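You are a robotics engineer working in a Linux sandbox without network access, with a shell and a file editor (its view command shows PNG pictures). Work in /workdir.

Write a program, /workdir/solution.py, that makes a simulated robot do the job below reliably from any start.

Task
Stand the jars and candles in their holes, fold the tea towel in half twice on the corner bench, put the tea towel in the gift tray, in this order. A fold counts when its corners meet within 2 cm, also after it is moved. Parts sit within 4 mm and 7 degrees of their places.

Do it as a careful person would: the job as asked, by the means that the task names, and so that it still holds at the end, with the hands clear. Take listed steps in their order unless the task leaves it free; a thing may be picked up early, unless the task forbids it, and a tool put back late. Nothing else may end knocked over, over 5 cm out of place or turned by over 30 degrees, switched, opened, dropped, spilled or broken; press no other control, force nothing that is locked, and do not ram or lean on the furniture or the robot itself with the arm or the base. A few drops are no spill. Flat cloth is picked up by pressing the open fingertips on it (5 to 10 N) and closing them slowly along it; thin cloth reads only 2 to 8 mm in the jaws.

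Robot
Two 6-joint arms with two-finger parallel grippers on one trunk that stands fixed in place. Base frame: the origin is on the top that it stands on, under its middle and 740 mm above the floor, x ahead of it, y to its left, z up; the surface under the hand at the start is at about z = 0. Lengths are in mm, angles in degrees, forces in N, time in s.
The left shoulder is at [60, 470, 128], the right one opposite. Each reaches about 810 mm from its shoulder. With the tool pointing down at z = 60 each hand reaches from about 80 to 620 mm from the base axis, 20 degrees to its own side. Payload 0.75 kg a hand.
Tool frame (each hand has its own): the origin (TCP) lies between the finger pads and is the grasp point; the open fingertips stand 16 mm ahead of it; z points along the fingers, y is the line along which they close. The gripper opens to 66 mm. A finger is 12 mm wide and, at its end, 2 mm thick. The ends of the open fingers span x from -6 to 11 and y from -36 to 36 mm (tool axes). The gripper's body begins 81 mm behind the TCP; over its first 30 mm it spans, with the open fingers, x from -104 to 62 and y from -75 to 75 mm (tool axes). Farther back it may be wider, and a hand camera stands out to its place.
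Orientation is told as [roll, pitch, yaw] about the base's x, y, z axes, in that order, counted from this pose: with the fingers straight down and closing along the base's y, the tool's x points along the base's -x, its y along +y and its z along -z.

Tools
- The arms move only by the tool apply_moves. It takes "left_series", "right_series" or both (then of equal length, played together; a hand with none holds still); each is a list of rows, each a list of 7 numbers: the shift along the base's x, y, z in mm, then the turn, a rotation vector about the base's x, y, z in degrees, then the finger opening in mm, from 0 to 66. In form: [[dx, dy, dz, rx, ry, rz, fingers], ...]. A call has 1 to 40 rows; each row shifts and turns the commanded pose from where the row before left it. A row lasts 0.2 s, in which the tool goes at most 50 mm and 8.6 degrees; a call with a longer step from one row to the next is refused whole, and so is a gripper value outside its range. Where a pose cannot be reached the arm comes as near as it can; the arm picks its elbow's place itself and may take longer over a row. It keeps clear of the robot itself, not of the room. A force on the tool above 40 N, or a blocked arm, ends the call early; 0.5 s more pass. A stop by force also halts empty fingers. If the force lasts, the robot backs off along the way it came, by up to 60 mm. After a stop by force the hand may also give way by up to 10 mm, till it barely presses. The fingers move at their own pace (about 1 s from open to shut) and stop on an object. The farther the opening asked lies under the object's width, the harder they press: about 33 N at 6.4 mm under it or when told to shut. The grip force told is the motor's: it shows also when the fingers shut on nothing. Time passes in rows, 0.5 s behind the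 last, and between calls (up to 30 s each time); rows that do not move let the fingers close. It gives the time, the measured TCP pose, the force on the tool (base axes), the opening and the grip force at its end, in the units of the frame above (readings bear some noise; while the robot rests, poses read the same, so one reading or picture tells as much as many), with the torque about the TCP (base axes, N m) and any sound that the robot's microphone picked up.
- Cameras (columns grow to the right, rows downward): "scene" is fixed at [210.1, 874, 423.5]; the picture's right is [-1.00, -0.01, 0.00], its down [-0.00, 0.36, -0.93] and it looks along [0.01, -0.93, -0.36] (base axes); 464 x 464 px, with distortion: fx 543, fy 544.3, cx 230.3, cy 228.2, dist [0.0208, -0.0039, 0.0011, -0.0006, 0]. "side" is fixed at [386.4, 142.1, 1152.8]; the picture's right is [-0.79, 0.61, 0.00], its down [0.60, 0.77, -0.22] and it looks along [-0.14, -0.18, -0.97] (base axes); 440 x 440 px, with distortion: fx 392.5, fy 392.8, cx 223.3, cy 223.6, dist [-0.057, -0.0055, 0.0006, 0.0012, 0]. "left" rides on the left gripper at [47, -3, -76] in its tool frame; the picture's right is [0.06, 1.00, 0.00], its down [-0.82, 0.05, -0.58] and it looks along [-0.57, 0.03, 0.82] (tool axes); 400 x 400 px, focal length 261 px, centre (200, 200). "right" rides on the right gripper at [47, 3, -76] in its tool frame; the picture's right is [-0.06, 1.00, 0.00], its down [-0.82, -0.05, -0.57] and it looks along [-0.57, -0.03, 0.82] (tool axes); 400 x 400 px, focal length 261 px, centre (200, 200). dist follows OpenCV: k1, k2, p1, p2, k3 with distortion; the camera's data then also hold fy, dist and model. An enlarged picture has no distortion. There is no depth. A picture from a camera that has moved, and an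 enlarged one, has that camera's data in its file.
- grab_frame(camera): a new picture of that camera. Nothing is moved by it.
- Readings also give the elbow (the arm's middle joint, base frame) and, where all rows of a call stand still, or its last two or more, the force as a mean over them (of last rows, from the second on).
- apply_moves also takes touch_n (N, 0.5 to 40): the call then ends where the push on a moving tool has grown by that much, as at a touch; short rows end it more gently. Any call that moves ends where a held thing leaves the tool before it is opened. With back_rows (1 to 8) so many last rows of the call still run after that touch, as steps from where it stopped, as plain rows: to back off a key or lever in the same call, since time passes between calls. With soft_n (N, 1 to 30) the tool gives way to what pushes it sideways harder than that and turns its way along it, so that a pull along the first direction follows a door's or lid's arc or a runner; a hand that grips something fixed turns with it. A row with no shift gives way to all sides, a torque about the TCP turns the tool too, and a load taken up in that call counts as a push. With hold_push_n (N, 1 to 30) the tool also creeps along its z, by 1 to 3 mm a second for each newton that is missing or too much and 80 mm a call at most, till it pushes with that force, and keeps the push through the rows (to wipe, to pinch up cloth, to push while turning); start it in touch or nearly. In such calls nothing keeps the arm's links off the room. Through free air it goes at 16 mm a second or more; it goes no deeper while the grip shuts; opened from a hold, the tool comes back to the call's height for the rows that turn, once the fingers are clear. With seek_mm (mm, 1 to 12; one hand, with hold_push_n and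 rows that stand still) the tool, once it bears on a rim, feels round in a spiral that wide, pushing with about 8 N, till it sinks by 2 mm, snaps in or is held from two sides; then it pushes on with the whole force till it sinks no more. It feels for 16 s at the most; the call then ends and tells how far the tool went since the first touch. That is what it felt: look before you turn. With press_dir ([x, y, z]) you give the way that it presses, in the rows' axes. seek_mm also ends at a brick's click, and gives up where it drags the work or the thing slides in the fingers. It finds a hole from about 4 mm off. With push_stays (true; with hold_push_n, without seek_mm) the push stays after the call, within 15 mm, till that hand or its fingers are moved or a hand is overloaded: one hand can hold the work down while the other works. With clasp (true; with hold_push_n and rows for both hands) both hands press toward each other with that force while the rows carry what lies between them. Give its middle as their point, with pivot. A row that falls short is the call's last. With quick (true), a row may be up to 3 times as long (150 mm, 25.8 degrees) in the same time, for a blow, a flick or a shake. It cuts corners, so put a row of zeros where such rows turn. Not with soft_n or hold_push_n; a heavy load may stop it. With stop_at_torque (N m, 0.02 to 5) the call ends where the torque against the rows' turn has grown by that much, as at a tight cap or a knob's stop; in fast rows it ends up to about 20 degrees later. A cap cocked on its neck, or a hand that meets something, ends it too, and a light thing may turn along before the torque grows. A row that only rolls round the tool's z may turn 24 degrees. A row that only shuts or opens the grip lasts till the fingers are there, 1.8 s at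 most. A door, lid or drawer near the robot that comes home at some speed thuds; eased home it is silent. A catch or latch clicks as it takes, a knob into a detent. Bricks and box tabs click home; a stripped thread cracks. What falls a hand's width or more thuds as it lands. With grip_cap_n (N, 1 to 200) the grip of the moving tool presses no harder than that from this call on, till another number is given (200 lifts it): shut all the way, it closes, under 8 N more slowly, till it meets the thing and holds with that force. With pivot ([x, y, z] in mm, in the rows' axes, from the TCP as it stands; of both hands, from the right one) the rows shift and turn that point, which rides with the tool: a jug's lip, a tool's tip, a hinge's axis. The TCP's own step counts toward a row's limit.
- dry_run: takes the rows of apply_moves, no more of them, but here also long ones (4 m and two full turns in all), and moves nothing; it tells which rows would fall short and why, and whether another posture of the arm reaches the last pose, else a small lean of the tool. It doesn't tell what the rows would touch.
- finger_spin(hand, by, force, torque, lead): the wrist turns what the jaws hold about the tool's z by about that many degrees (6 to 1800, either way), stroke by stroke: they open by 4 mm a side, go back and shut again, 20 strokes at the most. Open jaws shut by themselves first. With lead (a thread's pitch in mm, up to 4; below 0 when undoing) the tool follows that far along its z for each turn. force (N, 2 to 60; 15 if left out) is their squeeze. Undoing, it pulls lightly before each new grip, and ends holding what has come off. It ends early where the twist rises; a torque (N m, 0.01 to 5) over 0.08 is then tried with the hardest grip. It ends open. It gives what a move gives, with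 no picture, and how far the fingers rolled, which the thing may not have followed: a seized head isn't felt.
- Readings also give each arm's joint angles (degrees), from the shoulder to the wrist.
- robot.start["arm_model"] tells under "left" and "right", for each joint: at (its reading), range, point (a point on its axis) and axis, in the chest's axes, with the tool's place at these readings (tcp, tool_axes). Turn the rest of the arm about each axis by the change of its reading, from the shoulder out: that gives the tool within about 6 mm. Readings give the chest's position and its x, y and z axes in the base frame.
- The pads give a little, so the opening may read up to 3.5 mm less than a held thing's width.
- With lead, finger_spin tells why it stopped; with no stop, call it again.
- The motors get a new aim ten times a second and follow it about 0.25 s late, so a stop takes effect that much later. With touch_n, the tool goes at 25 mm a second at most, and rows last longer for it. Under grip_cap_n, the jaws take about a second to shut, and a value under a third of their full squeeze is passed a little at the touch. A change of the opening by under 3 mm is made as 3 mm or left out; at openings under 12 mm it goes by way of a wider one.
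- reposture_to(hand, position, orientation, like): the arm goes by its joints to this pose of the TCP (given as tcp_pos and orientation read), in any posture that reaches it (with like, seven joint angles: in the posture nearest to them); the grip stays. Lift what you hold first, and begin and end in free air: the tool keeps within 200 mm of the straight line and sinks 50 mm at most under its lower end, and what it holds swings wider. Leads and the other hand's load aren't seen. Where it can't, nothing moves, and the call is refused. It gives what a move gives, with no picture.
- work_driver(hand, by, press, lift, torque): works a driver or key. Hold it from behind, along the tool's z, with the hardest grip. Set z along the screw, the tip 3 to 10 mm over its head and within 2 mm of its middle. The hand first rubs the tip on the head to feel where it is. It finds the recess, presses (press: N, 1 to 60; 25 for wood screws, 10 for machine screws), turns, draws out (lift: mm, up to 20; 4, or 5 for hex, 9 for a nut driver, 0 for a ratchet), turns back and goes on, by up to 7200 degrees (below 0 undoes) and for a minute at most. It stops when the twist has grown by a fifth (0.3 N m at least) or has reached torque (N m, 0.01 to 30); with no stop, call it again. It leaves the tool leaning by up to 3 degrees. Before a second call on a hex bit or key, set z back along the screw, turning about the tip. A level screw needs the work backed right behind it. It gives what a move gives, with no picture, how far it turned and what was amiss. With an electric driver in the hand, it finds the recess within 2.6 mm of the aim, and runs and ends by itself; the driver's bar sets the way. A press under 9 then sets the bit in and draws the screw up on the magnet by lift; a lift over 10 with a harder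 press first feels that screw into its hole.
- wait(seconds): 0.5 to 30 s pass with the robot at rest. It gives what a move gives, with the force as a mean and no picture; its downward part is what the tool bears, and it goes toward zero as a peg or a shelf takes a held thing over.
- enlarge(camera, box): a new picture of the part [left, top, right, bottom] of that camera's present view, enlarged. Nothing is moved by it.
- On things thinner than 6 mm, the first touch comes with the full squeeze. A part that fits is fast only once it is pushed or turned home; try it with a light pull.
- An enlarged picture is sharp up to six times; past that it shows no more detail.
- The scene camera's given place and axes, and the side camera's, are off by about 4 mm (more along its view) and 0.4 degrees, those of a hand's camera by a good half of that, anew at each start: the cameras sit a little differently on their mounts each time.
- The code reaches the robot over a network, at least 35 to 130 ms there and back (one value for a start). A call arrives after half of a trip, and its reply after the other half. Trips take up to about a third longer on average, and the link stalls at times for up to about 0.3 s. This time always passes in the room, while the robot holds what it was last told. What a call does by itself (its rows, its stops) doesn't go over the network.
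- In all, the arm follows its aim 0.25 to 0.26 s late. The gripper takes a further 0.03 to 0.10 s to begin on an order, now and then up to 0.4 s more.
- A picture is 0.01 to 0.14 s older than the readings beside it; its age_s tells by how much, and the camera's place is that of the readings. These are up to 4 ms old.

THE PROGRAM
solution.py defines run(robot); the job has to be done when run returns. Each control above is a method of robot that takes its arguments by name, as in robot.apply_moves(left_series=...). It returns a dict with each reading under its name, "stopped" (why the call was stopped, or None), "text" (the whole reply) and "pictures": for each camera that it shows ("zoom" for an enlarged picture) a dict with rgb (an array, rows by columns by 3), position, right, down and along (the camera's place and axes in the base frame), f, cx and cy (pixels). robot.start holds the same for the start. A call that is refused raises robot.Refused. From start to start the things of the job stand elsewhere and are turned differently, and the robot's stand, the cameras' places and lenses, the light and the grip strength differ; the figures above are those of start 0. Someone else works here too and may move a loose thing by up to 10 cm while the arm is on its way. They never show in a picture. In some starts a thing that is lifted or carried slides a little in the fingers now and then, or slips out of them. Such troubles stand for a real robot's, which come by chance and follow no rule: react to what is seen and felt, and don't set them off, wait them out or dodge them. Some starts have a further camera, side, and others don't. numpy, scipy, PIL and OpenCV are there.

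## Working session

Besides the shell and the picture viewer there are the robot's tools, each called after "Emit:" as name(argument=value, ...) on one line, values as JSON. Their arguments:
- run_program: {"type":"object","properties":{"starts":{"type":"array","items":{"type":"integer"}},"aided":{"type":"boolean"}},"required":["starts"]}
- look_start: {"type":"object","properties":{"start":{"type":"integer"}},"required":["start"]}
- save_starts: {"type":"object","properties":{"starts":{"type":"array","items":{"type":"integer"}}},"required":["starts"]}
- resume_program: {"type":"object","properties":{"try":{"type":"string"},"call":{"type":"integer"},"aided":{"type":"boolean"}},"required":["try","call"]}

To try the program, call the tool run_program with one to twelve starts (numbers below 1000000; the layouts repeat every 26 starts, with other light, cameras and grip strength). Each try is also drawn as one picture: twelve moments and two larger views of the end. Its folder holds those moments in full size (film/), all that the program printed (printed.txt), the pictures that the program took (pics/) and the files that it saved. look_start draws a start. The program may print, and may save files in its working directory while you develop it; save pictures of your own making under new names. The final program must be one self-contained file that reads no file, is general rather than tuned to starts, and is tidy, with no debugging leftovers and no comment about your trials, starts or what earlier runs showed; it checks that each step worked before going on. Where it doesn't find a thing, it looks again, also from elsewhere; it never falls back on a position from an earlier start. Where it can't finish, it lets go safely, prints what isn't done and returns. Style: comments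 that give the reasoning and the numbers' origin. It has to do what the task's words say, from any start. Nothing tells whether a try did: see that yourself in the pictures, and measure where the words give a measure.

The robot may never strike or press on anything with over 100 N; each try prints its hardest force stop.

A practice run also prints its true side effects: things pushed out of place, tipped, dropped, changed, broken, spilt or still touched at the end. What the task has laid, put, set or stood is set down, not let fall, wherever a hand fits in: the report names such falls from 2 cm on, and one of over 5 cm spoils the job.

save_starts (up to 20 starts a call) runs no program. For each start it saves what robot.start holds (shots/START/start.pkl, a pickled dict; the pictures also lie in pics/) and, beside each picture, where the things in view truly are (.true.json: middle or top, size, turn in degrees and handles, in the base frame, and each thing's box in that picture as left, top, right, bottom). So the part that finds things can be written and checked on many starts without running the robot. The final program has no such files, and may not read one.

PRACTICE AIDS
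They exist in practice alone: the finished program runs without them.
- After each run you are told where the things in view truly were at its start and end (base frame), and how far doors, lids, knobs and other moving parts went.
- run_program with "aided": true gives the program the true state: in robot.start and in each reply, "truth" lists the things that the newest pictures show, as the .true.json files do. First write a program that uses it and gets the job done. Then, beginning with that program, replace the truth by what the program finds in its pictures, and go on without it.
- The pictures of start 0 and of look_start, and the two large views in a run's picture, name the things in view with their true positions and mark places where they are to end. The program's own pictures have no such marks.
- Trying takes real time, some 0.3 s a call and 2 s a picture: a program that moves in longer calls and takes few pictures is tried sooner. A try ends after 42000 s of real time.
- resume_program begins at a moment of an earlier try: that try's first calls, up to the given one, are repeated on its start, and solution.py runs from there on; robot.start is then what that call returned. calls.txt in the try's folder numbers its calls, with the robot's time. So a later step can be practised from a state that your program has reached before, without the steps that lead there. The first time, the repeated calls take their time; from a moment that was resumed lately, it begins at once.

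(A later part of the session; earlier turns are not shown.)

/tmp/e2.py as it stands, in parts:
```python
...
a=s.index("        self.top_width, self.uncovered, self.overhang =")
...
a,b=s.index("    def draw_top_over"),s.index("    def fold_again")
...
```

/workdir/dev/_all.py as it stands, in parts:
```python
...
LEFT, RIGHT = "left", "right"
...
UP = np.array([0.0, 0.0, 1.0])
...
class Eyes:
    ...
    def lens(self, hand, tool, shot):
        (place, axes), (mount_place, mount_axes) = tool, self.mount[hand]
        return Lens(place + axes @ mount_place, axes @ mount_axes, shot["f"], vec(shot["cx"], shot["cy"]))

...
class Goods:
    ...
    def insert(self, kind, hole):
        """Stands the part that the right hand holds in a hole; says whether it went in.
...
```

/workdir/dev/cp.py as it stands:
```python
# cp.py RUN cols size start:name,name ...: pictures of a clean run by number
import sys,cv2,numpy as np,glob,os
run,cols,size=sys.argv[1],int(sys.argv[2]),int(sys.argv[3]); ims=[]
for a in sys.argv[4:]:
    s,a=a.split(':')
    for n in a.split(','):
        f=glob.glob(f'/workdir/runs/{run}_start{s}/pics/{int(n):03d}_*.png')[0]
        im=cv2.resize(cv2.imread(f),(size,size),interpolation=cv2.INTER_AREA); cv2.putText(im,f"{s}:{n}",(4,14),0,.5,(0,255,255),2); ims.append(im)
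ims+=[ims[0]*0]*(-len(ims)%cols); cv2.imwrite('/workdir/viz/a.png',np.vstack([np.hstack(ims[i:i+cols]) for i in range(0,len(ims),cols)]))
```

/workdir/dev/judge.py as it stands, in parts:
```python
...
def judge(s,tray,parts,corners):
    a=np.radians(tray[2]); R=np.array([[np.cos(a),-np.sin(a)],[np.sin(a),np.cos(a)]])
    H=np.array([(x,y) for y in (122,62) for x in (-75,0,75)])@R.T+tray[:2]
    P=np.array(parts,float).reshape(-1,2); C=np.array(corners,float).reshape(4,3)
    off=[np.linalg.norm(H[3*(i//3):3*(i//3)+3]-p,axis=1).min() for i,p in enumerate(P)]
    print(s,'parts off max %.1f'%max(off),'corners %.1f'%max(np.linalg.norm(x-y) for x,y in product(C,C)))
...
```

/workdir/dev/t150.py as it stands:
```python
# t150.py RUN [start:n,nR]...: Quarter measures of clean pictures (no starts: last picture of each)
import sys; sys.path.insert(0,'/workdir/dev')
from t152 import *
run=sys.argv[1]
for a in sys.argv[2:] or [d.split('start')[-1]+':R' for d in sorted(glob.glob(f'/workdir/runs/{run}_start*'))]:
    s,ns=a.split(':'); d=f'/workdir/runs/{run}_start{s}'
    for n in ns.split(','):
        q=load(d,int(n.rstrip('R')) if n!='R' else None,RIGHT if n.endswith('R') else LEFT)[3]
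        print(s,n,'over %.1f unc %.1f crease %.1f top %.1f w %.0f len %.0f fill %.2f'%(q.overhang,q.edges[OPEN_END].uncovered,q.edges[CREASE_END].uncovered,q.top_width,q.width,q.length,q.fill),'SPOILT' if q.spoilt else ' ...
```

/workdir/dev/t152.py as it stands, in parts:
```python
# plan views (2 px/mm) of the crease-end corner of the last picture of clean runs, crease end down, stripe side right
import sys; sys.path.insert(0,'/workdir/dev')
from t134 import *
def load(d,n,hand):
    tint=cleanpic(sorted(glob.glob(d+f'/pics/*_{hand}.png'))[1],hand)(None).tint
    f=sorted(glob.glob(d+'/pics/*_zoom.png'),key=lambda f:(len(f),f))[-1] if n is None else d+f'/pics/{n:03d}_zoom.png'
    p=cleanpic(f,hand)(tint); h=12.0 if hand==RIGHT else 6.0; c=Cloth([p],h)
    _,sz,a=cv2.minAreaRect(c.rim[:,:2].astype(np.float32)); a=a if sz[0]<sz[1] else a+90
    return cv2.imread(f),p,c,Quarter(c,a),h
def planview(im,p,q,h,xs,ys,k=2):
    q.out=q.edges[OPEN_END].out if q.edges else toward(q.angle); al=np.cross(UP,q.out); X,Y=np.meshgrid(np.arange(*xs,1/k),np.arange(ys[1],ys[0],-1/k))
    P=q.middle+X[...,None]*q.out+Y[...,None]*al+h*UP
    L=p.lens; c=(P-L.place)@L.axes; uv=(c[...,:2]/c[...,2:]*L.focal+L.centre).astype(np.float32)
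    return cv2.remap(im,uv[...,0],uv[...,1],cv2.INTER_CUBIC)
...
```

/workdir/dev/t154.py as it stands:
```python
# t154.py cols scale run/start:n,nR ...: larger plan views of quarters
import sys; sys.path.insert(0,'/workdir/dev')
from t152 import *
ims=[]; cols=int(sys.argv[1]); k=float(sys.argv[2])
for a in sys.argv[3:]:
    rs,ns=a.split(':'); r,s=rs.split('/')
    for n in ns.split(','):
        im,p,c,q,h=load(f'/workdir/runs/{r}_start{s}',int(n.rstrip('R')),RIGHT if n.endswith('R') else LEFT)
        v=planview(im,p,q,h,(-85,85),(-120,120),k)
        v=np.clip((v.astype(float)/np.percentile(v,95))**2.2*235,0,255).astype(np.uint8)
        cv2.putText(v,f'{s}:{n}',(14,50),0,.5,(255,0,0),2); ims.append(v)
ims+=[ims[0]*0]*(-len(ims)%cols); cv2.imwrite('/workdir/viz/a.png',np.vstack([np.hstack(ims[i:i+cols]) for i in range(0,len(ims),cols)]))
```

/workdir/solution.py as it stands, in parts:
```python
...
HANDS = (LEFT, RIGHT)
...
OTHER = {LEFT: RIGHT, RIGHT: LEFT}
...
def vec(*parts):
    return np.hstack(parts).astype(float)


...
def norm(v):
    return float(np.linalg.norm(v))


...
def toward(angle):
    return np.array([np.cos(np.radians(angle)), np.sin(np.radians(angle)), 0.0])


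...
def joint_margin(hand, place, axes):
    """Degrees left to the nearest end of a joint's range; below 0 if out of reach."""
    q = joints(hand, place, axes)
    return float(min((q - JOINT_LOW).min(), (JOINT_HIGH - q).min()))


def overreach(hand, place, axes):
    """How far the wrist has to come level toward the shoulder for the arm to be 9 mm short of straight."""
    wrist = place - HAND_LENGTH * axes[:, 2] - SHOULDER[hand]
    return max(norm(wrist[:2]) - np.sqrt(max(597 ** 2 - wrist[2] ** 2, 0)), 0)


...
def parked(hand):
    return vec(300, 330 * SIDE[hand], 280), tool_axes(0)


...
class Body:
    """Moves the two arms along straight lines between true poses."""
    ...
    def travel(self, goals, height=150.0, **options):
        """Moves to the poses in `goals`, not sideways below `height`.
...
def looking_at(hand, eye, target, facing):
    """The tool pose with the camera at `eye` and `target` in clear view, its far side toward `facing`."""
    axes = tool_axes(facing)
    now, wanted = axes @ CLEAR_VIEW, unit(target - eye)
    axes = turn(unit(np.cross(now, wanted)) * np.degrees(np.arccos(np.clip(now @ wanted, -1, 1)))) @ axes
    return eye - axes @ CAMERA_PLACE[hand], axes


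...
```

```bash
cd /workdir; cat > dev/j172.py <<'E'
from judge import judge
judge(178,(349,-296,165),(390,-433,245,-396,318,-414,333,-357,406,-376,260,-338),(425,-330,7,426,-332,15,427,-334,18,435,-327,15))
judge(179,(337,-365,114),(257,-483,195,-346,226,-415,281,-390,312,-459,250,-322),(348,-436,7,346,-439,10,342,-435,13,347,-435,14))
judge(180,(322,-194,-125),(422,-265,465,-204,378,-326,373,-230,416,-169,329,-291),(167,-191,8,166,-194,9,168,-201,15,168,-206,14))
judge(181,(343,-209,-18),(309,-70,380,-93,451,-116,362,-150,291,-127,434,-173),(381,-354,7,384,-353,9,385,-353,12,390,-348,12))
judge(182,(340,-433,-6),(428,-319,279,-303,354,-311,273,-363,347,-371,422,-379),(393,-562,7,396,-565,10,392,-566,13,395,-562,13))
judge(186,(344,-278,-34),(413,-178,475,-220,351,-135,317,-184,379,-227,441,-269),(280,-221,7,280,-218,9,271,-214,11,261,-216,11))
judge(187,(320,-262,50),(179,-242,275,-127,227,-184,225,-280,321,-165,273,-223),(267,-329,7,264,-334,9,261,-330,11,266,-346,8))
judge(188,(399,-381,-58),(464,-253,543,-381,503,-317,452,-348,492,-412,413,-285),(336,-528,7,339,-530,10,328,-526,13,336,-528,13))
judge(189,(411,-366,-85),(532,-355,526,-281,539,-430,479,-436,472,-361,466,-286),(289,-463,7,291,-464,8,288,-461,11,296,-468,12))
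judge(190,(343,-322,-116),(420,-442,453,-375,485,-308,366,-416,431,-282,398,-349),(189,-349,7,190,-355,9,187,-344,11,191,-355,11))
E
python3 dev/j172.py; cat runs/172_start*/printed.txt; python3 dev/t150.py 172; python3 dev/t152.py 172; cp viz/a.png viz/b.png; args=""; for s in 178 179 180 181 182 186 187 188 189 190; do l=$(ls runs/172_start$s/pics/*_zoom.png | xargs -n1 basename | sed 's/_zoom.png//' | sort -n | tail -1); args="$args 172/$s:${l}R"; done; python3 dev/t154.py 5 1.6 $args; for s in 178 180 186; do echo; echo $s; ls runs/172_start$s/pics/*_zoom.png | xargs -n1 basename | sed 's/_zoom.png//' | sort -n | tr '\n' ' '; done; cmp solution.py runs/172_start178/solution.py && echo same
```

```text
178 parts off max 1.6 corners 13.2
179 parts off max 1.2 corners 8.5
180 parts off max 1.5 corners 16.2
181 parts off max 1.0 corners 11.9
182 parts off max 1.4 corners 7.3
186 parts off max 1.4 corners 20.0
187 parts off max 1.2 corners 17.1
188 parts off max 1.3 corners 12.1
189 parts off max 0.9 corners 10.7
190 parts off max 0.9 corners 11.7
178 R over 3.5 unc 7.9 crease 0.4 top 128.1 w 142 len 203 fill 0.93 
179 R over 4.0 unc 5.9 crease 6.9 top 132.1 w 140 len 200 fill 0.93 
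180 R over 2.0 unc 3.9 crease 1.9 top 125.6 w 142 len 205 fill 0.91 
181 R over 2.5 unc 8.9 crease 0.9 top 128.6 w 143 len 205 fill 0.94 
182 R over 6.5 unc 4.4 crease 2.4 top 134.1 w 142 len 198 fill 0.92 
186 R over 0.5 unc 3.9 crease 0.9 top 135.1 w 142 len 211 fill 0.92 
187 R over 3.5 unc 6.4 crease -13.6 top 125.6 w 144 len 210 fill 0.85 
188 R over 3.5 unc 5.9 crease 7.4 top 133.1 w 141 len 196 fill 0.86 
189 R over 4.0 unc 5.4 crease 10.4 top 124.1 w 138 len 201 fill 0.94 
190 R over 4.0 unc 5.4 crease 7.4 top 132.6 w 143 len 201 fill 0.91 

178
009 014 018 021 023 026 028 046 047 408 409 420 421 436 437 452 453 468 469 482 483 495 496 509 510 526 534 568 576 608 639 669 699 730 734 735 745 746 757 758 783 784 794 795 806 807 818 819 835 836 862 863 878 879 893 894 909 910 931 932 957 958 972 973 988 989 1001 1002 1014 1015 1028 1029 1044 1052 1086 1096 1104 1137 1153 1154 1171 1172 1186 1187 1197 1198 1212 1213 1224 1225 1239 1240 1254 1255 1266 1267 1281 1282 1294 1295 1310 1319 1351 1359 1389 1397 1426 1459 1475 1476 1492 1493 1504 1505 1535 1536 1550 1551 1572 1573 1584 1585 1597 1598 1613 1621 1653 1662 1694 1704 1715 
180
015 020 027 030 061 062 350 351 362 363 379 380 395 396 409 410 425 426 439 440 456 464 473 487 522 530 560 565 566 581 582 597 598 613 614 631 632 647 648 663 664 676 677 693 697 698 712 713 728 729 739 740 755 756 768 769 782 783 798 807 815 848 858 866 901 911 935 
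186
009 014 018 021 024 026 029 047 048 359 360 371 372 388 389 404 405 416 417 432 433 446 447 463 471 506 514 548 566 same
```

View /workdir/viz/a.png

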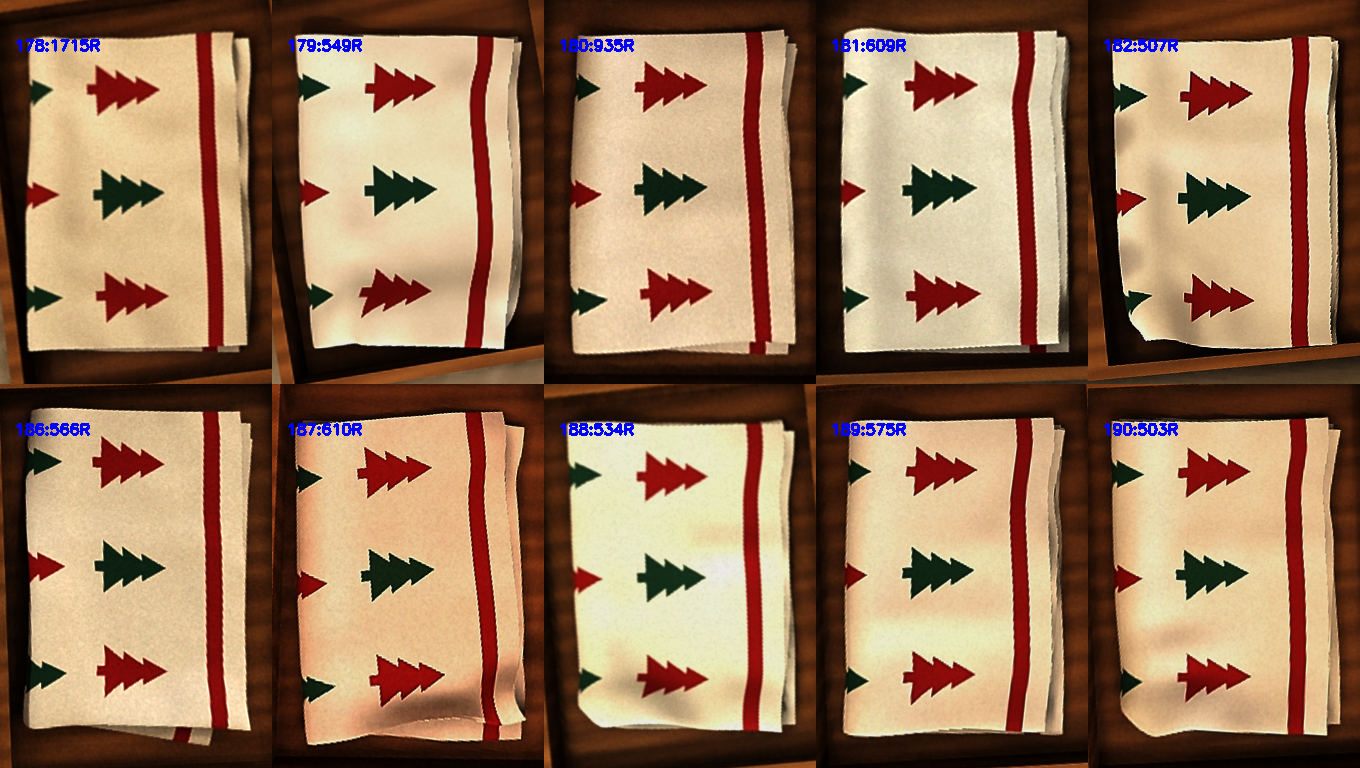

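View /workdir/viz/b.png

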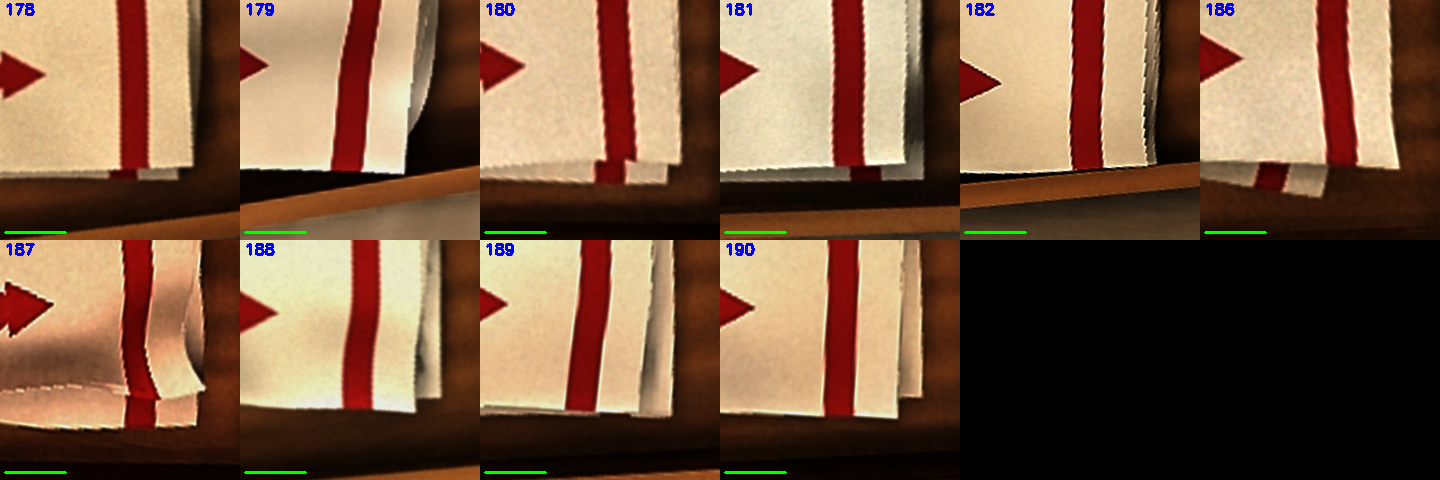

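```bash
cd /workdir; for s in 179 187; do ls runs/172_start$s/pics/*.png | xargs -n1 basename | sort -n | tail -14 | tr '\n' ' '; echo; done; python3 dev/cp.py 172 6 260 178:576,608,730,1104,1137,1359,1426,1459,1662 180:530,560,693 186:471,506,514,548; python3 dev/t150.py 172 178:1137R,1459R 186:506,514,548R
```

```text
454_left.png 455_right.png 478_left.png 479_right.png 485_zoom.png 494_zoom.png 496_right.png 498_left.png 527_zoom.png 529_right.png 538_zoom.png 545_right.png 547_right.png 549_zoom.png 
507_zoom.png 516_zoom.png 518_right.png 520_left.png 546_zoom.png 554_zoom.png 556_right.png 558_left.png 588_zoom.png 590_right.png 599_zoom.png 606_right.png 608_right.png 610_zoom.png 
178 1137R over 5.0 unc 9.4 crease 0.9 top 124.6 w 144 len 215 fill 0.90 
178 1459R over 0.0 unc 9.4 crease 4.4 top 107.6 w 158 len 272 fill 0.69 SPOILT
186 506 over -1.5 unc 3.9 crease 1.4 top 141.6 w 152 len 216 fill 0.92 SPOILT
186 514 over -3.5 unc 2.9 crease 0.9 top 133.1 w 139 len 212 fill 0.91 
186 548R over 1.0 unc 4.9 crease -0.1 top 135.1 w 142 len 211 fill 0.92 
```

View /workdir/viz/a.png

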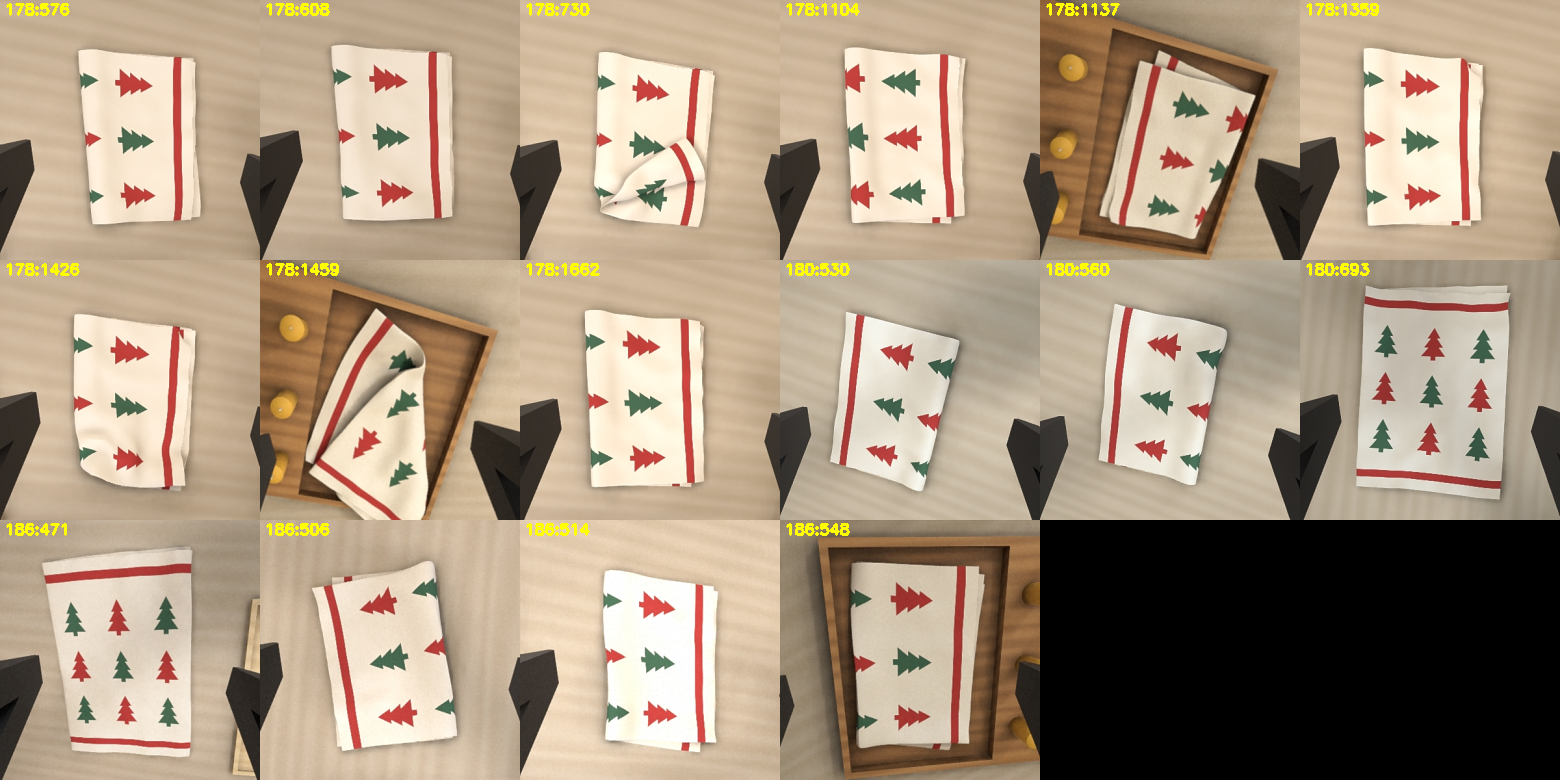

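```bash
cd /workdir; python3 dev/cp.py 172 4 400 179:494,527,538,549,529,545 187:599,610; cp viz/a.png viz/b.png; python3 - <<'E'
import sys; sys.path.insert(0,'/workdir/dev')
from t152 import *
ims=[]
for s,n in ((179,527),(179,538),(179,549),(187,599),(187,610)):
    try:
        im,p,c,q,h=load(f'/workdir/runs/172_start{s}',n,RIGHT); v=planview(im,p,q,h,(15,90),(-120,-30),4)
        al=np.cross(UP,q.out); d=p.lens.place-(q.middle+65*q.out-100*al); print(s,n,'camera out/along/up',(d@q.out).round(),(d@al).round(),d[2].round())
        v=np.clip((v.astype(float)/np.percentile(v,95))**1.2*235,0,255).astype(np.uint8); cv2.putText(v,f'{s}:{n}',(4,14),0,.5,(255,0,0),2); cv2.line(v,(5,350),(85,350),(0,255,0),2); ims.append(v)
    except Exception as e: print(s,n,e)
cv2.imwrite('/workdir/viz/a.png',np.hstack(ims))
E
```

```text
179 527 camera out/along/up 49.0 120.0 400.0
179 538 camera out/along/up 43.0 108.0 400.0
179 549 camera out/along/up 47.0 127.0 396.0
187 599 camera out/along/up 23.0 187.0 398.0
187 610 camera out/along/up -4.0 217.0 398.0
```

View /workdir/viz/b.png

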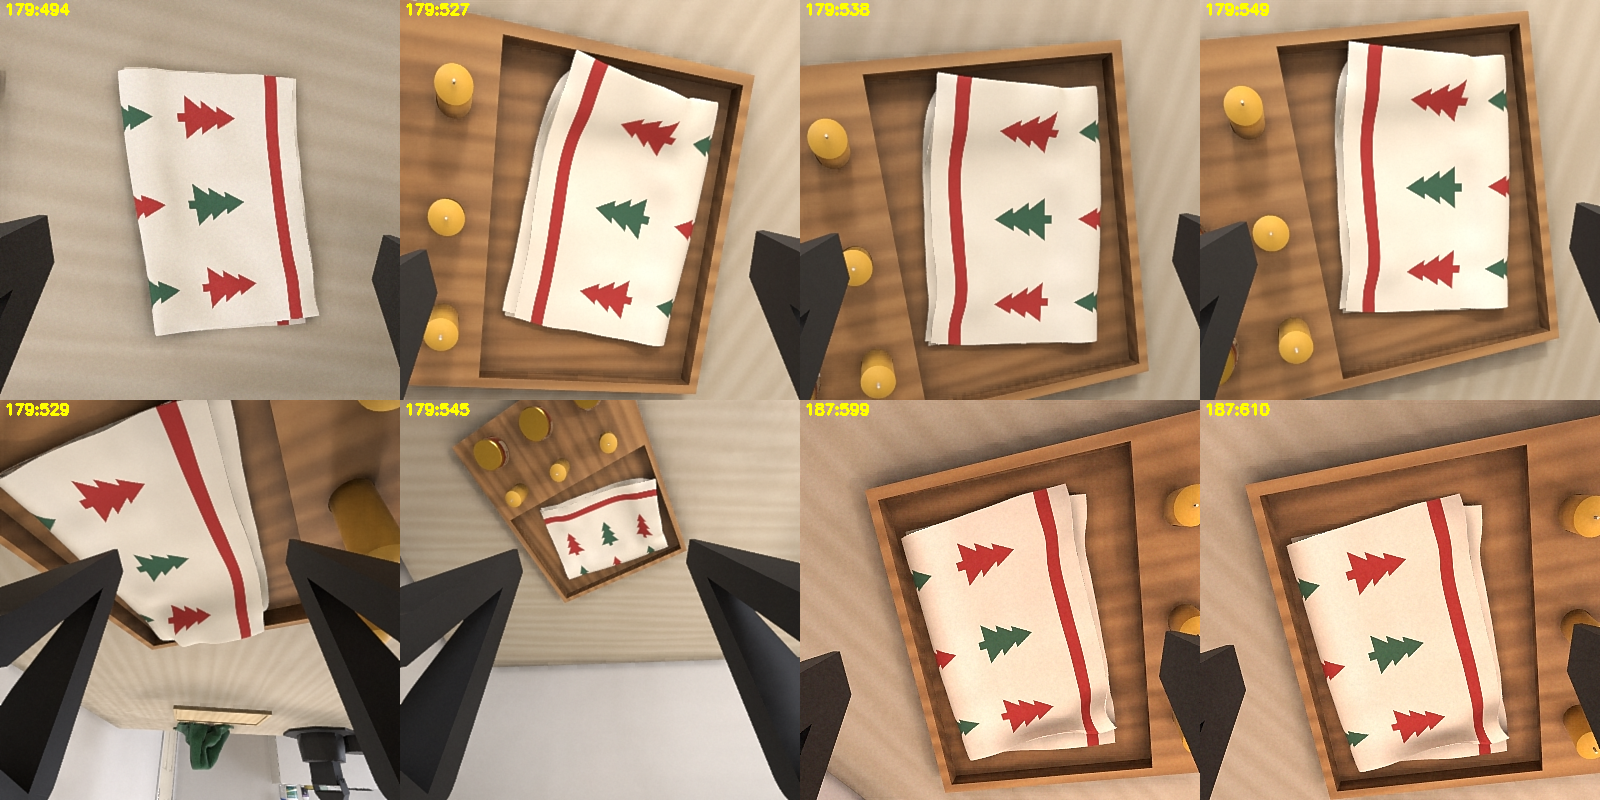

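View /workdir/viz/a.png

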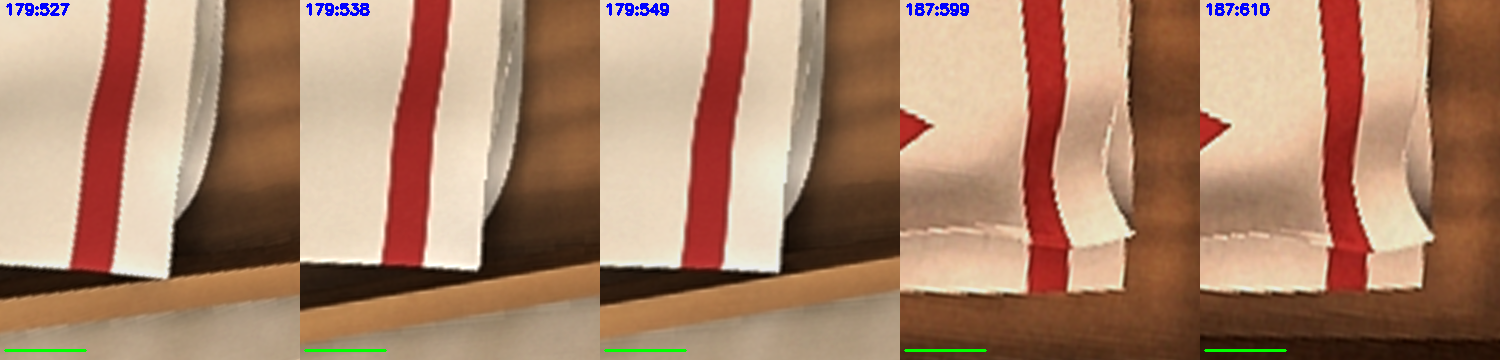

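```bash
cd /workdir; sed -n 1,226p src/20_motion.py | grep -n "def \|^class " ; cat src/50_survey.py; sed -n '/def look_over/,/^    def /p' src/80_spread.py; tail -2 runs/172_start179/calls.txt; ls runs/172_start179/pics | head -8
```

```text
8:def parked(hand):
12:class Arm:
18:    def __init__(self, hand):
25:    def read(self, reply):
38:    def pose(self):
42:    def place(self):
46:    def axes(self):
49:    def command(self, q):
53:    def rows(self, poses, opening):
68:    def moved(self, rows, reply, bearing):
93:    def learn_play(self, j, edge):
106:class Body:
109:    def __init__(self, robot):
115:    def apply(self, series, bearing=False, **options):
137:    def follow(self, paths, speed=220.0, opening=None, rest=1, **options):
158:    def move(self, hand, place, axes=None, **options):
162:    def route(self, hand, goal, height, spread):
172:    def routes(self, goals, height):
184:    def restore_elbow(self, hand):
193:    def travel(self, goals, height=150.0, **options):
207:    def park(self, hands=HANDS, **options):
210:    def settle(self, goals, tolerance=2.0, tries=3, **options):
220:    def shift(self, shifts, rows=1, **options):
225:    def fingers(self, hands, openings, **options):


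# ---------------------------------------------------------------- finding the tray and the arms' errors

# Places of the camera, and rolls of the wrist, from which each hand looks at the tray. They
# spread over the postures in which the hand will work.
SURVEY_VIEWS = {
    RIGHT: [((330, -330, 300), 80), ((250, -230, 260), 0), ((330, -200, 300), -80), ((240, -120, 300), -130)],
    LEFT: [((300, 180, 330), -100), ((380, 60, 300), -50), ((270, 30, 220), 0), ((380, 60, 300), 60),
           ((280, 160, 300), 110)]}
OVERVIEWS = [((270, -330, 380), 0), ((250, -200, 380), 0), ((270, -450, 380), 0), ((330, -300, 330), -40)]


def view_pose(hand, eye, target, roll):
    """The reachable way of looking at `target` from near `eye` with the wrist nearest to `roll`."""
    for pull in (0, 0.15, 0.3, 0.5):
        nearer = eye + pull * vec((target - eye)[:2], 0)
        poses = [looking_at(hand, nearer, target, facing) for facing in range(0, 360, 10)]
        poses = [pose for pose in poses if joint_margin(hand, *pose) > 3]
        if poses:
            return min(poses, key=lambda pose: abs(joints(hand, *pose)[5] - roll))
    return None


def locate_tray(body, eyes):
    """Finds the tray; where a picture shows too little of it, the next one is aimed at its wood."""
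    for place, yaw in OVERVIEWS:
        pose = vec(place), tool_axes(yaw)
        for _ in range(2):
            body.travel({RIGHT: pose}, opening=66)
            picture = eyes.look(RIGHT)
            if eyes.tint[RIGHT] is None:
                eyes.tint[RIGHT] = picture.tint
            if eyes.find_tray(picture):
                return
            rough = search_tray(picture)
            if not (rough and (pose := view_pose(RIGHT, picture.lens.place, vec(rough[0][:2], TRAY_TOP), 30))):
                break
    raise Trouble("the gift tray is not to be seen")


def survey_arms(body, eyes):
    body.park([LEFT], opening=66)
    eyes.tint[LEFT] = eyes.look(LEFT).tint
    locate_tray(body, eyes)
    for hand in (RIGHT, LEFT):
        for eye, roll in SURVEY_VIEWS[hand]:
            pose = view_pose(hand, vec(eye), vec(eyes.tray.pose[:2], TRAY_TOP), roll)
            if pose is not None:
                body.travel({hand: pose})
                eyes.track_tray(eyes.look_at_tray(hand))
        body.park([hand])
    def look_over(self, hand, points):
        """An enlarged picture of these points from above."""
        def score(pose):
            steepness, in_view = -pose[1][2, 2], self.eyes.room_in_view(hand, pose, points)
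            return (20 * min(joint_margin(hand, *pose) - 3, 0) - 2 * overreach(hand, *pose)
                    + 40 * steepness + min(in_view, 25) - 0.05 * abs(joints(hand, *pose)[5]))

        middle = np.mean(points, axis=0)
        homeward = toward(heading(SHOULDER[hand] - middle))
        poses = [looking_at(hand, middle + back * homeward + height * UP, middle, facing)
                 for facing in range(0, 360, 15) for back, height in ((30, 330), (50, 390), (110, 400))]
        self.body.travel({hand: max(poses, key=score), OTHER[hand]: parked(OTHER[hand])}, opening=66)
        return self.eyes.look(hand, points, 15)

    def view(self, hand, height=3.0):
496 900.7 s enlarge
497 903.7 s apply_moves
000_left.json
000_left.png
000_right.json
000_right.png
000_scene.json
000_scene.png
000_side.json
000_side.png
```

```bash
cd /workdir; cp solution.py final_172.py; cat > /tmp/look.py <<'E'


def views():
    target = vec(272, -268, 12)
    for az, el in ((204, 50), (180, 45), (150, 45), (114, 62), (135, 55), (80, 62)):
        best = []
        for hand in HANDS:
            for dist in (260, 320, 400):
                eye = target + dist * (np.cos(np.radians(el)) * toward(az) + np.sin(np.radians(el)) * UP)
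                for facing in range(0, 360, 15):
                    pose = looking_at(hand, eye, target, facing)
                    if pose[0][2] > 130 and joint_margin(hand, *pose) > 3 and overreach(hand, *pose) <= 0:
                        best.append((joint_margin(hand, *pose) - 0.05 * dist, hand, pose))
        if best:
            yield az, el, *max(best, key=lambda b: b[0])[1:]


def run(robot):
    body = Body(robot)
    for az, el, hand, pose in views():
        try:
            body.travel({hand: pose, OTHER[hand]: parked(OTHER[hand])}, opening=66, height=200)
            robot.enlarge(camera=("left", "right")[hand], box=[140, 140, 260, 260])
            print(az, el, hand)
        except Exception as e:
            print(az, el, repr(e))
E
cat final_172.py /tmp/look.py > solution.py; grep -n "^LEFT\|^HANDS\|enlarge(" solution.py; python3 -c "
import solution as s
for v in s.views(): print(v[:3], v[3][0].round())"
```

```text
18:LEFT, RIGHT = "left", "right"
19:HANDS = (LEFT, RIGHT)
925:                reply = self.robot.enlarge(camera=hand, box=[left, top, left + side, top + side])
3293:            robot.enlarge(camera=("left", "right")[hand], box=[140, 140, 260, 260])
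(204, 50, 'right') [ 165. -300.  143.]
(180, 45, 'right') [ 157. -256.  140.]
(150, 45, 'right') [ 178. -206.  143.]
(114, 62, 'right') [ 225. -193.  160.]
(135, 55, 'left') [ 185. -161.  199.]
(80, 62, 'right') [ 272. -190.  166.]
```

```bash
cd /workdir; sed -i 's/camera=("left", "right")\[hand\]/camera=hand/' /tmp/look.py; cat final_172.py /tmp/look.py > solution.py; python3 -c "import solution"
```

```text
(no output)
```

Emit:
resume_program(try="172_start179", call=497)

```text
start 179: the program ran to its end; ended at 934 s after 12 calls; force stops 0; side effects: none; picture: runs/173_start179/film.png
truly, at the start (base frame, mm): gift tray middle [331.0, -347.0, 12.0], turned 115.0 degrees; jam jar middle [310.0, 311.0, 33.0], turned -95.0 degrees; jam jar middle [383.0, 305.0, 33.0], turned -95.0 degrees; jam jar middle [457.0, 299.0, 33.0], turned -95.0 degrees; beeswax candle middle [414.0, 224.0, 41.0], turned 171.0 degrees; beeswax candle middle [323.0, 251.0, 41.0], turned 5.0 degrees; beeswax candle middle [509.0, 352.0, 35.0], turned -148.0 degrees; tea towel middle [448.0, -4.0, 21.0], its own corners [[470.0, 111.0, 2.0], [389.0, -17.0, 2.0], [438.0, -114.0, 1.0], [508.0, 51.0, 1.0]], 21% lying open; corner bench top [350.0, -72.0, 0.0], turned -90.0 degrees; gift tray top [383.0, -323.0, 6.0], turned 115.0 degrees; plywood goods board middle [380.0, 273.0, 5.0], turned -95.0 degrees; green t-shirt middle [429.0, 460.0, 35.0], its own corners (two of the hem, then the upper outer ends) [[331.0, 438.0, 2.0], [421.0, 425.0, 1.0], [500.0, 389.0, 1.0], [394.0, 558.0, 1.0]], the middle of its top edge [526.0, 499.0, 8.0], 22% lying open
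truly, at the end (base frame, mm): gift tray middle [337.0, -365.0, 12.0], turned 114.0 degrees; jam jar middle [257.0, -483.0, 33.0], turned 152.0 degrees; jam jar middle [195.0, -346.0, 33.0], turned -151.0 degrees; jam jar middle [226.0, -415.0, 33.0], turned 110.0 degrees; beeswax candle middle [281.0, -390.0, 41.0], turned 64.0 degrees; beeswax candle middle [312.0, -459.0, 41.0], turned -106.0 degrees; beeswax candle middle [250.0, -322.0, 41.0], turned 97.0 degrees; tea towel middle [385.0, -332.0, 12.0], its own corners [[348.0, -436.0, 7.0], [346.0, -439.0, 10.0], [342.0, -435.0, 13.0], [347.0, -435.0, 14.0]], 25% lying open; corner bench top [350.0, -72.0, 0.0], turned -90.0 degrees; gift tray top [389.0, -341.0, 6.0], turned 114.0 degrees; plywood goods board middle [380.0, 273.0, 5.0], turned -95.0 degrees; green t-shirt middle [429.0, 460.0, 35.0], its own corners (two of the hem, then the upper outer ends) [[331.0, 438.0, 2.0], [421.0, 425.0, 1.0], [500.0, 389.0, 1.0], [394.0, 558.0, 1.0]], the middle of its top edge [526.0, 499.0, 8.0], 22% lying open
204 50 right
180 45 right
150 45 right
114 62 right
135 55 left
80 62 right
```

```bash
cd /workdir; cp final_172.py solution.py; cmp solution.py runs/172_start179/solution.py && echo restored; d=$(ls -d runs/173*); echo $d; cat $d/printed.txt; ls $d/pics
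```

```text
restored
runs/173_start179
204 50 right
180 45 right
150 45 right
114 62 right
135 55 left
80 62 right
553_zoom.json
553_zoom.png
555_zoom.json
555_zoom.png
557_zoom.json
557_zoom.png
559_zoom.json
559_zoom.png
562_zoom.json
562_zoom.png
564_zoom.json
564_zoom.png
```

```bash
cd /workdir; python3 dev/cp.py 173 3 400 179:553,555,557,559,562,564
```

```text
(no output)
```

View /workdir/viz/a.png

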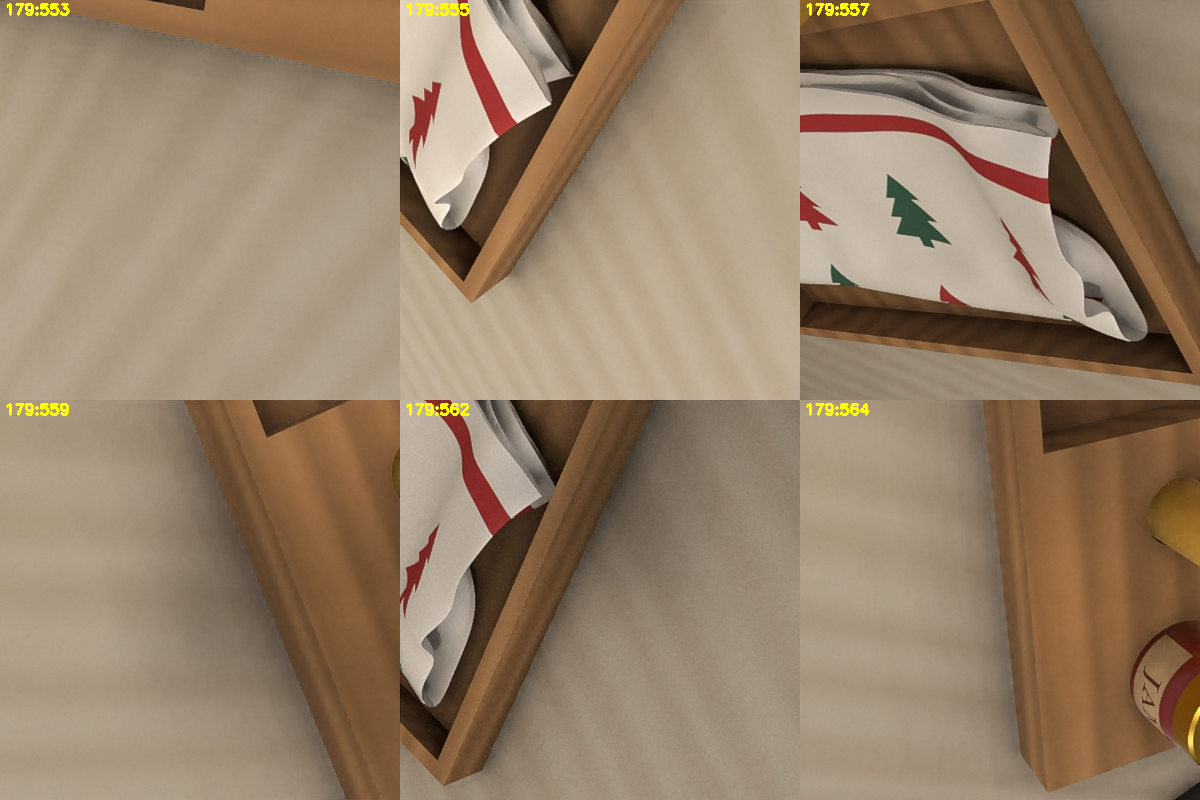

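```bash
cd /workdir; python3 - <<'E'
import json,numpy as np,cv2
A,b=[],[]
for n,up,lo in ((555,(151,105),(173,75)),(557,(251,137),(258,131)),(562,(142,96),(151,101))):
    j=json.load(open(f'runs/173_start179/pics/{n}_zoom.json'))
    ray=lambda px:np.array(j['right'])*(px[0]-j['cx'])/j['f']+np.array(j['down'])*(px[1]-j['cy'])/j['f']+np.array(j['along'])
    p=np.array(j['position']); u,l=ray(up),ray(lo); t=(18-p[2])/u[2]; d=(u-l)*t; w=u/np.linalg.norm(u); P=np.eye(3)-np.outer(w,w)
    print(n,'view',w.round(2),'apparent gap %.1f'%np.linalg.norm(P@d)); A.append(P); b.append(P@d)
for sel in ((0,1),(0,2),(0,1,2)):
    x=np.linalg.lstsq(np.vstack([A[i] for i in sel]),np.hstack([b[i] for i in sel]),rcond=None)[0]; print(sel,x.round(1),np.linalg.norm(x).round(1))
c=[cv2.resize(cv2.imread(f'runs/173_start179/pics/{n}_zoom.png')[y-50:y+50,x-50:x+50],(400,400),interpolation=cv2.INTER_CUBIC) for n,x,y in ((555,150,90),(557,245,130),(562,135,95))]
cv2.imwrite('viz/a.png',np.hstack(c))
E
cmp solution.py runs/172_start190/solution.py && echo "solution.py = tested file"; grep -nE "open\(|pickle|truth|imwrite|start [0-9]|run [0-9]|TODO|debug" solution.py; grep -n "print(" solution.py; head -20 solution.py
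```

```text
555 view [ 0.79  0.06 -0.61] apparent gap 12.3
557 view [ 0.73 -0.29 -0.63] apparent gap 3.0
562 view [ 0.5  -0.34 -0.8 ] apparent gap 3.7
(0, 1) [-13.4   4.6  19.7] 24.3
(0, 2) [-10.1   4.6  21.2] 24.0
(0, 1, 2) [-9.4  4.  17.1] 20.0
solution.py = tested file
3266:        print(f"Stopped: {trouble}. Not done: {'; '.join(name for name, _ in steps)}.")
3270:            print(f"The hands could not be taken out of the way: {further}.")
"""Packs the gift tray: jars and candles into their holes, then the tea towel, folded twice, into its bay.

All is found by the two hand cameras. The arms are soft and misread their own poses, so views of
the tray, whose shape is known, first tell how they err. The parts go from the board to the tray
from hand to hand. The towel is spread out, folded twice and carried over; it is measured after
each step, and is spread out anew if a fold is spoilt.
"""

from itertools import combinations, cycle, product

import numpy as np
import cv2
from scipy import ndimage
from scipy.spatial.transform import Rotation, Slerp

# All lengths are in mm, all angles in degrees, all places in the base frame.

LEFT, RIGHT = "left", "right"
HANDS = (LEFT, RIGHT)
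SIDE = {LEFT: 1, RIGHT: -1}
```

View /workdir/viz/a.png

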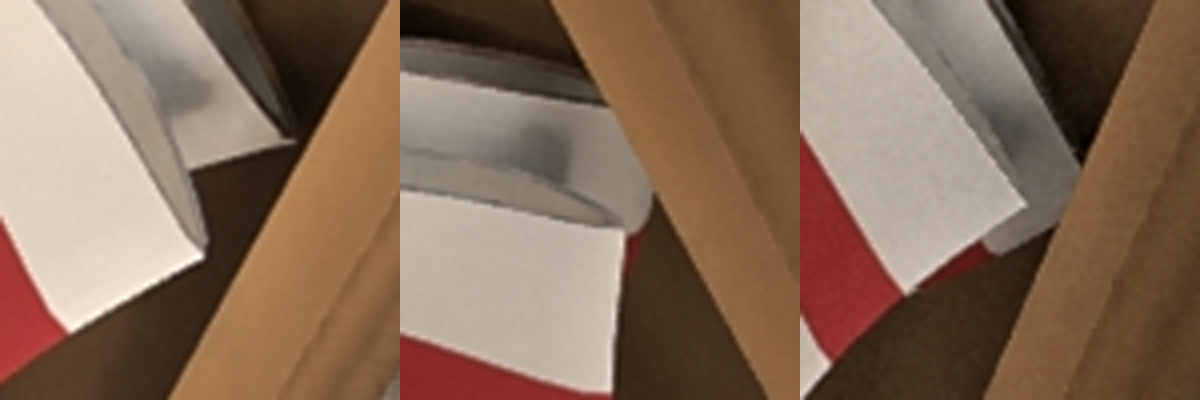

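```bash
cd /workdir; python3 - <<'E'
import json,numpy as np
A,b=[],[]
for n,up,lo in ((555,(151.5,104),(173.5,75.5)),(557,(251.3,137),(267.5,110.5)),(562,(141.8,96.8),(160,95))):
    j=json.load(open(f'runs/173_start179/pics/{n}_zoom.json'))
    ray=lambda px:np.array(j['right'])*(px[0]-j['cx'])/j['f']+np.array(j['down'])*(px[1]-j['cy'])/j['f']+np.array(j['along'])
    p=np.array(j['position']); u,l=ray(up),ray(lo); t=(18-p[2])/u[2]; d=(u-l)*t; w=u/np.linalg.norm(u); P=np.eye(3)-np.outer(w,w)
    print(n,'view',w.round(2),'apparent gap %.1f'%np.linalg.norm(P@d),(P@d).round(1)); A.append(P); b.append(P@d)
for sel in ((0,1),(0,2),(1,2),(0,1,2)):
    x,r=np.linalg.lstsq(np.vstack([A[i] for i in sel]),np.hstack([b[i] for i in sel]),rcond=None)[:2]; print(sel,x.round(1),np.linalg.norm(x).round(1),r)
E
```

```text
555 view [ 0.79  0.06 -0.61] apparent gap 11.9 [6.4 5.  8.7]
557 view [ 0.73 -0.29 -0.63] apparent gap 10.1 [ 5.8 -2.5  7.9]
562 view [ 0.5  -0.34 -0.8 ] apparent gap 6.7 [ 4.8 -2.3  4. ]
(0, 1) [-10.    3.7  21.5] 24.0 [0.00139198]
(0, 2) [-3.9  3.8 17.3] 18.1 [0.56547281]
(1, 2) [-0.9  0.9 13.4] 13.4 [1.16822546]
(0, 1, 2) [-4.8  3.3 17.8] 18.7 [4.02866096]
```

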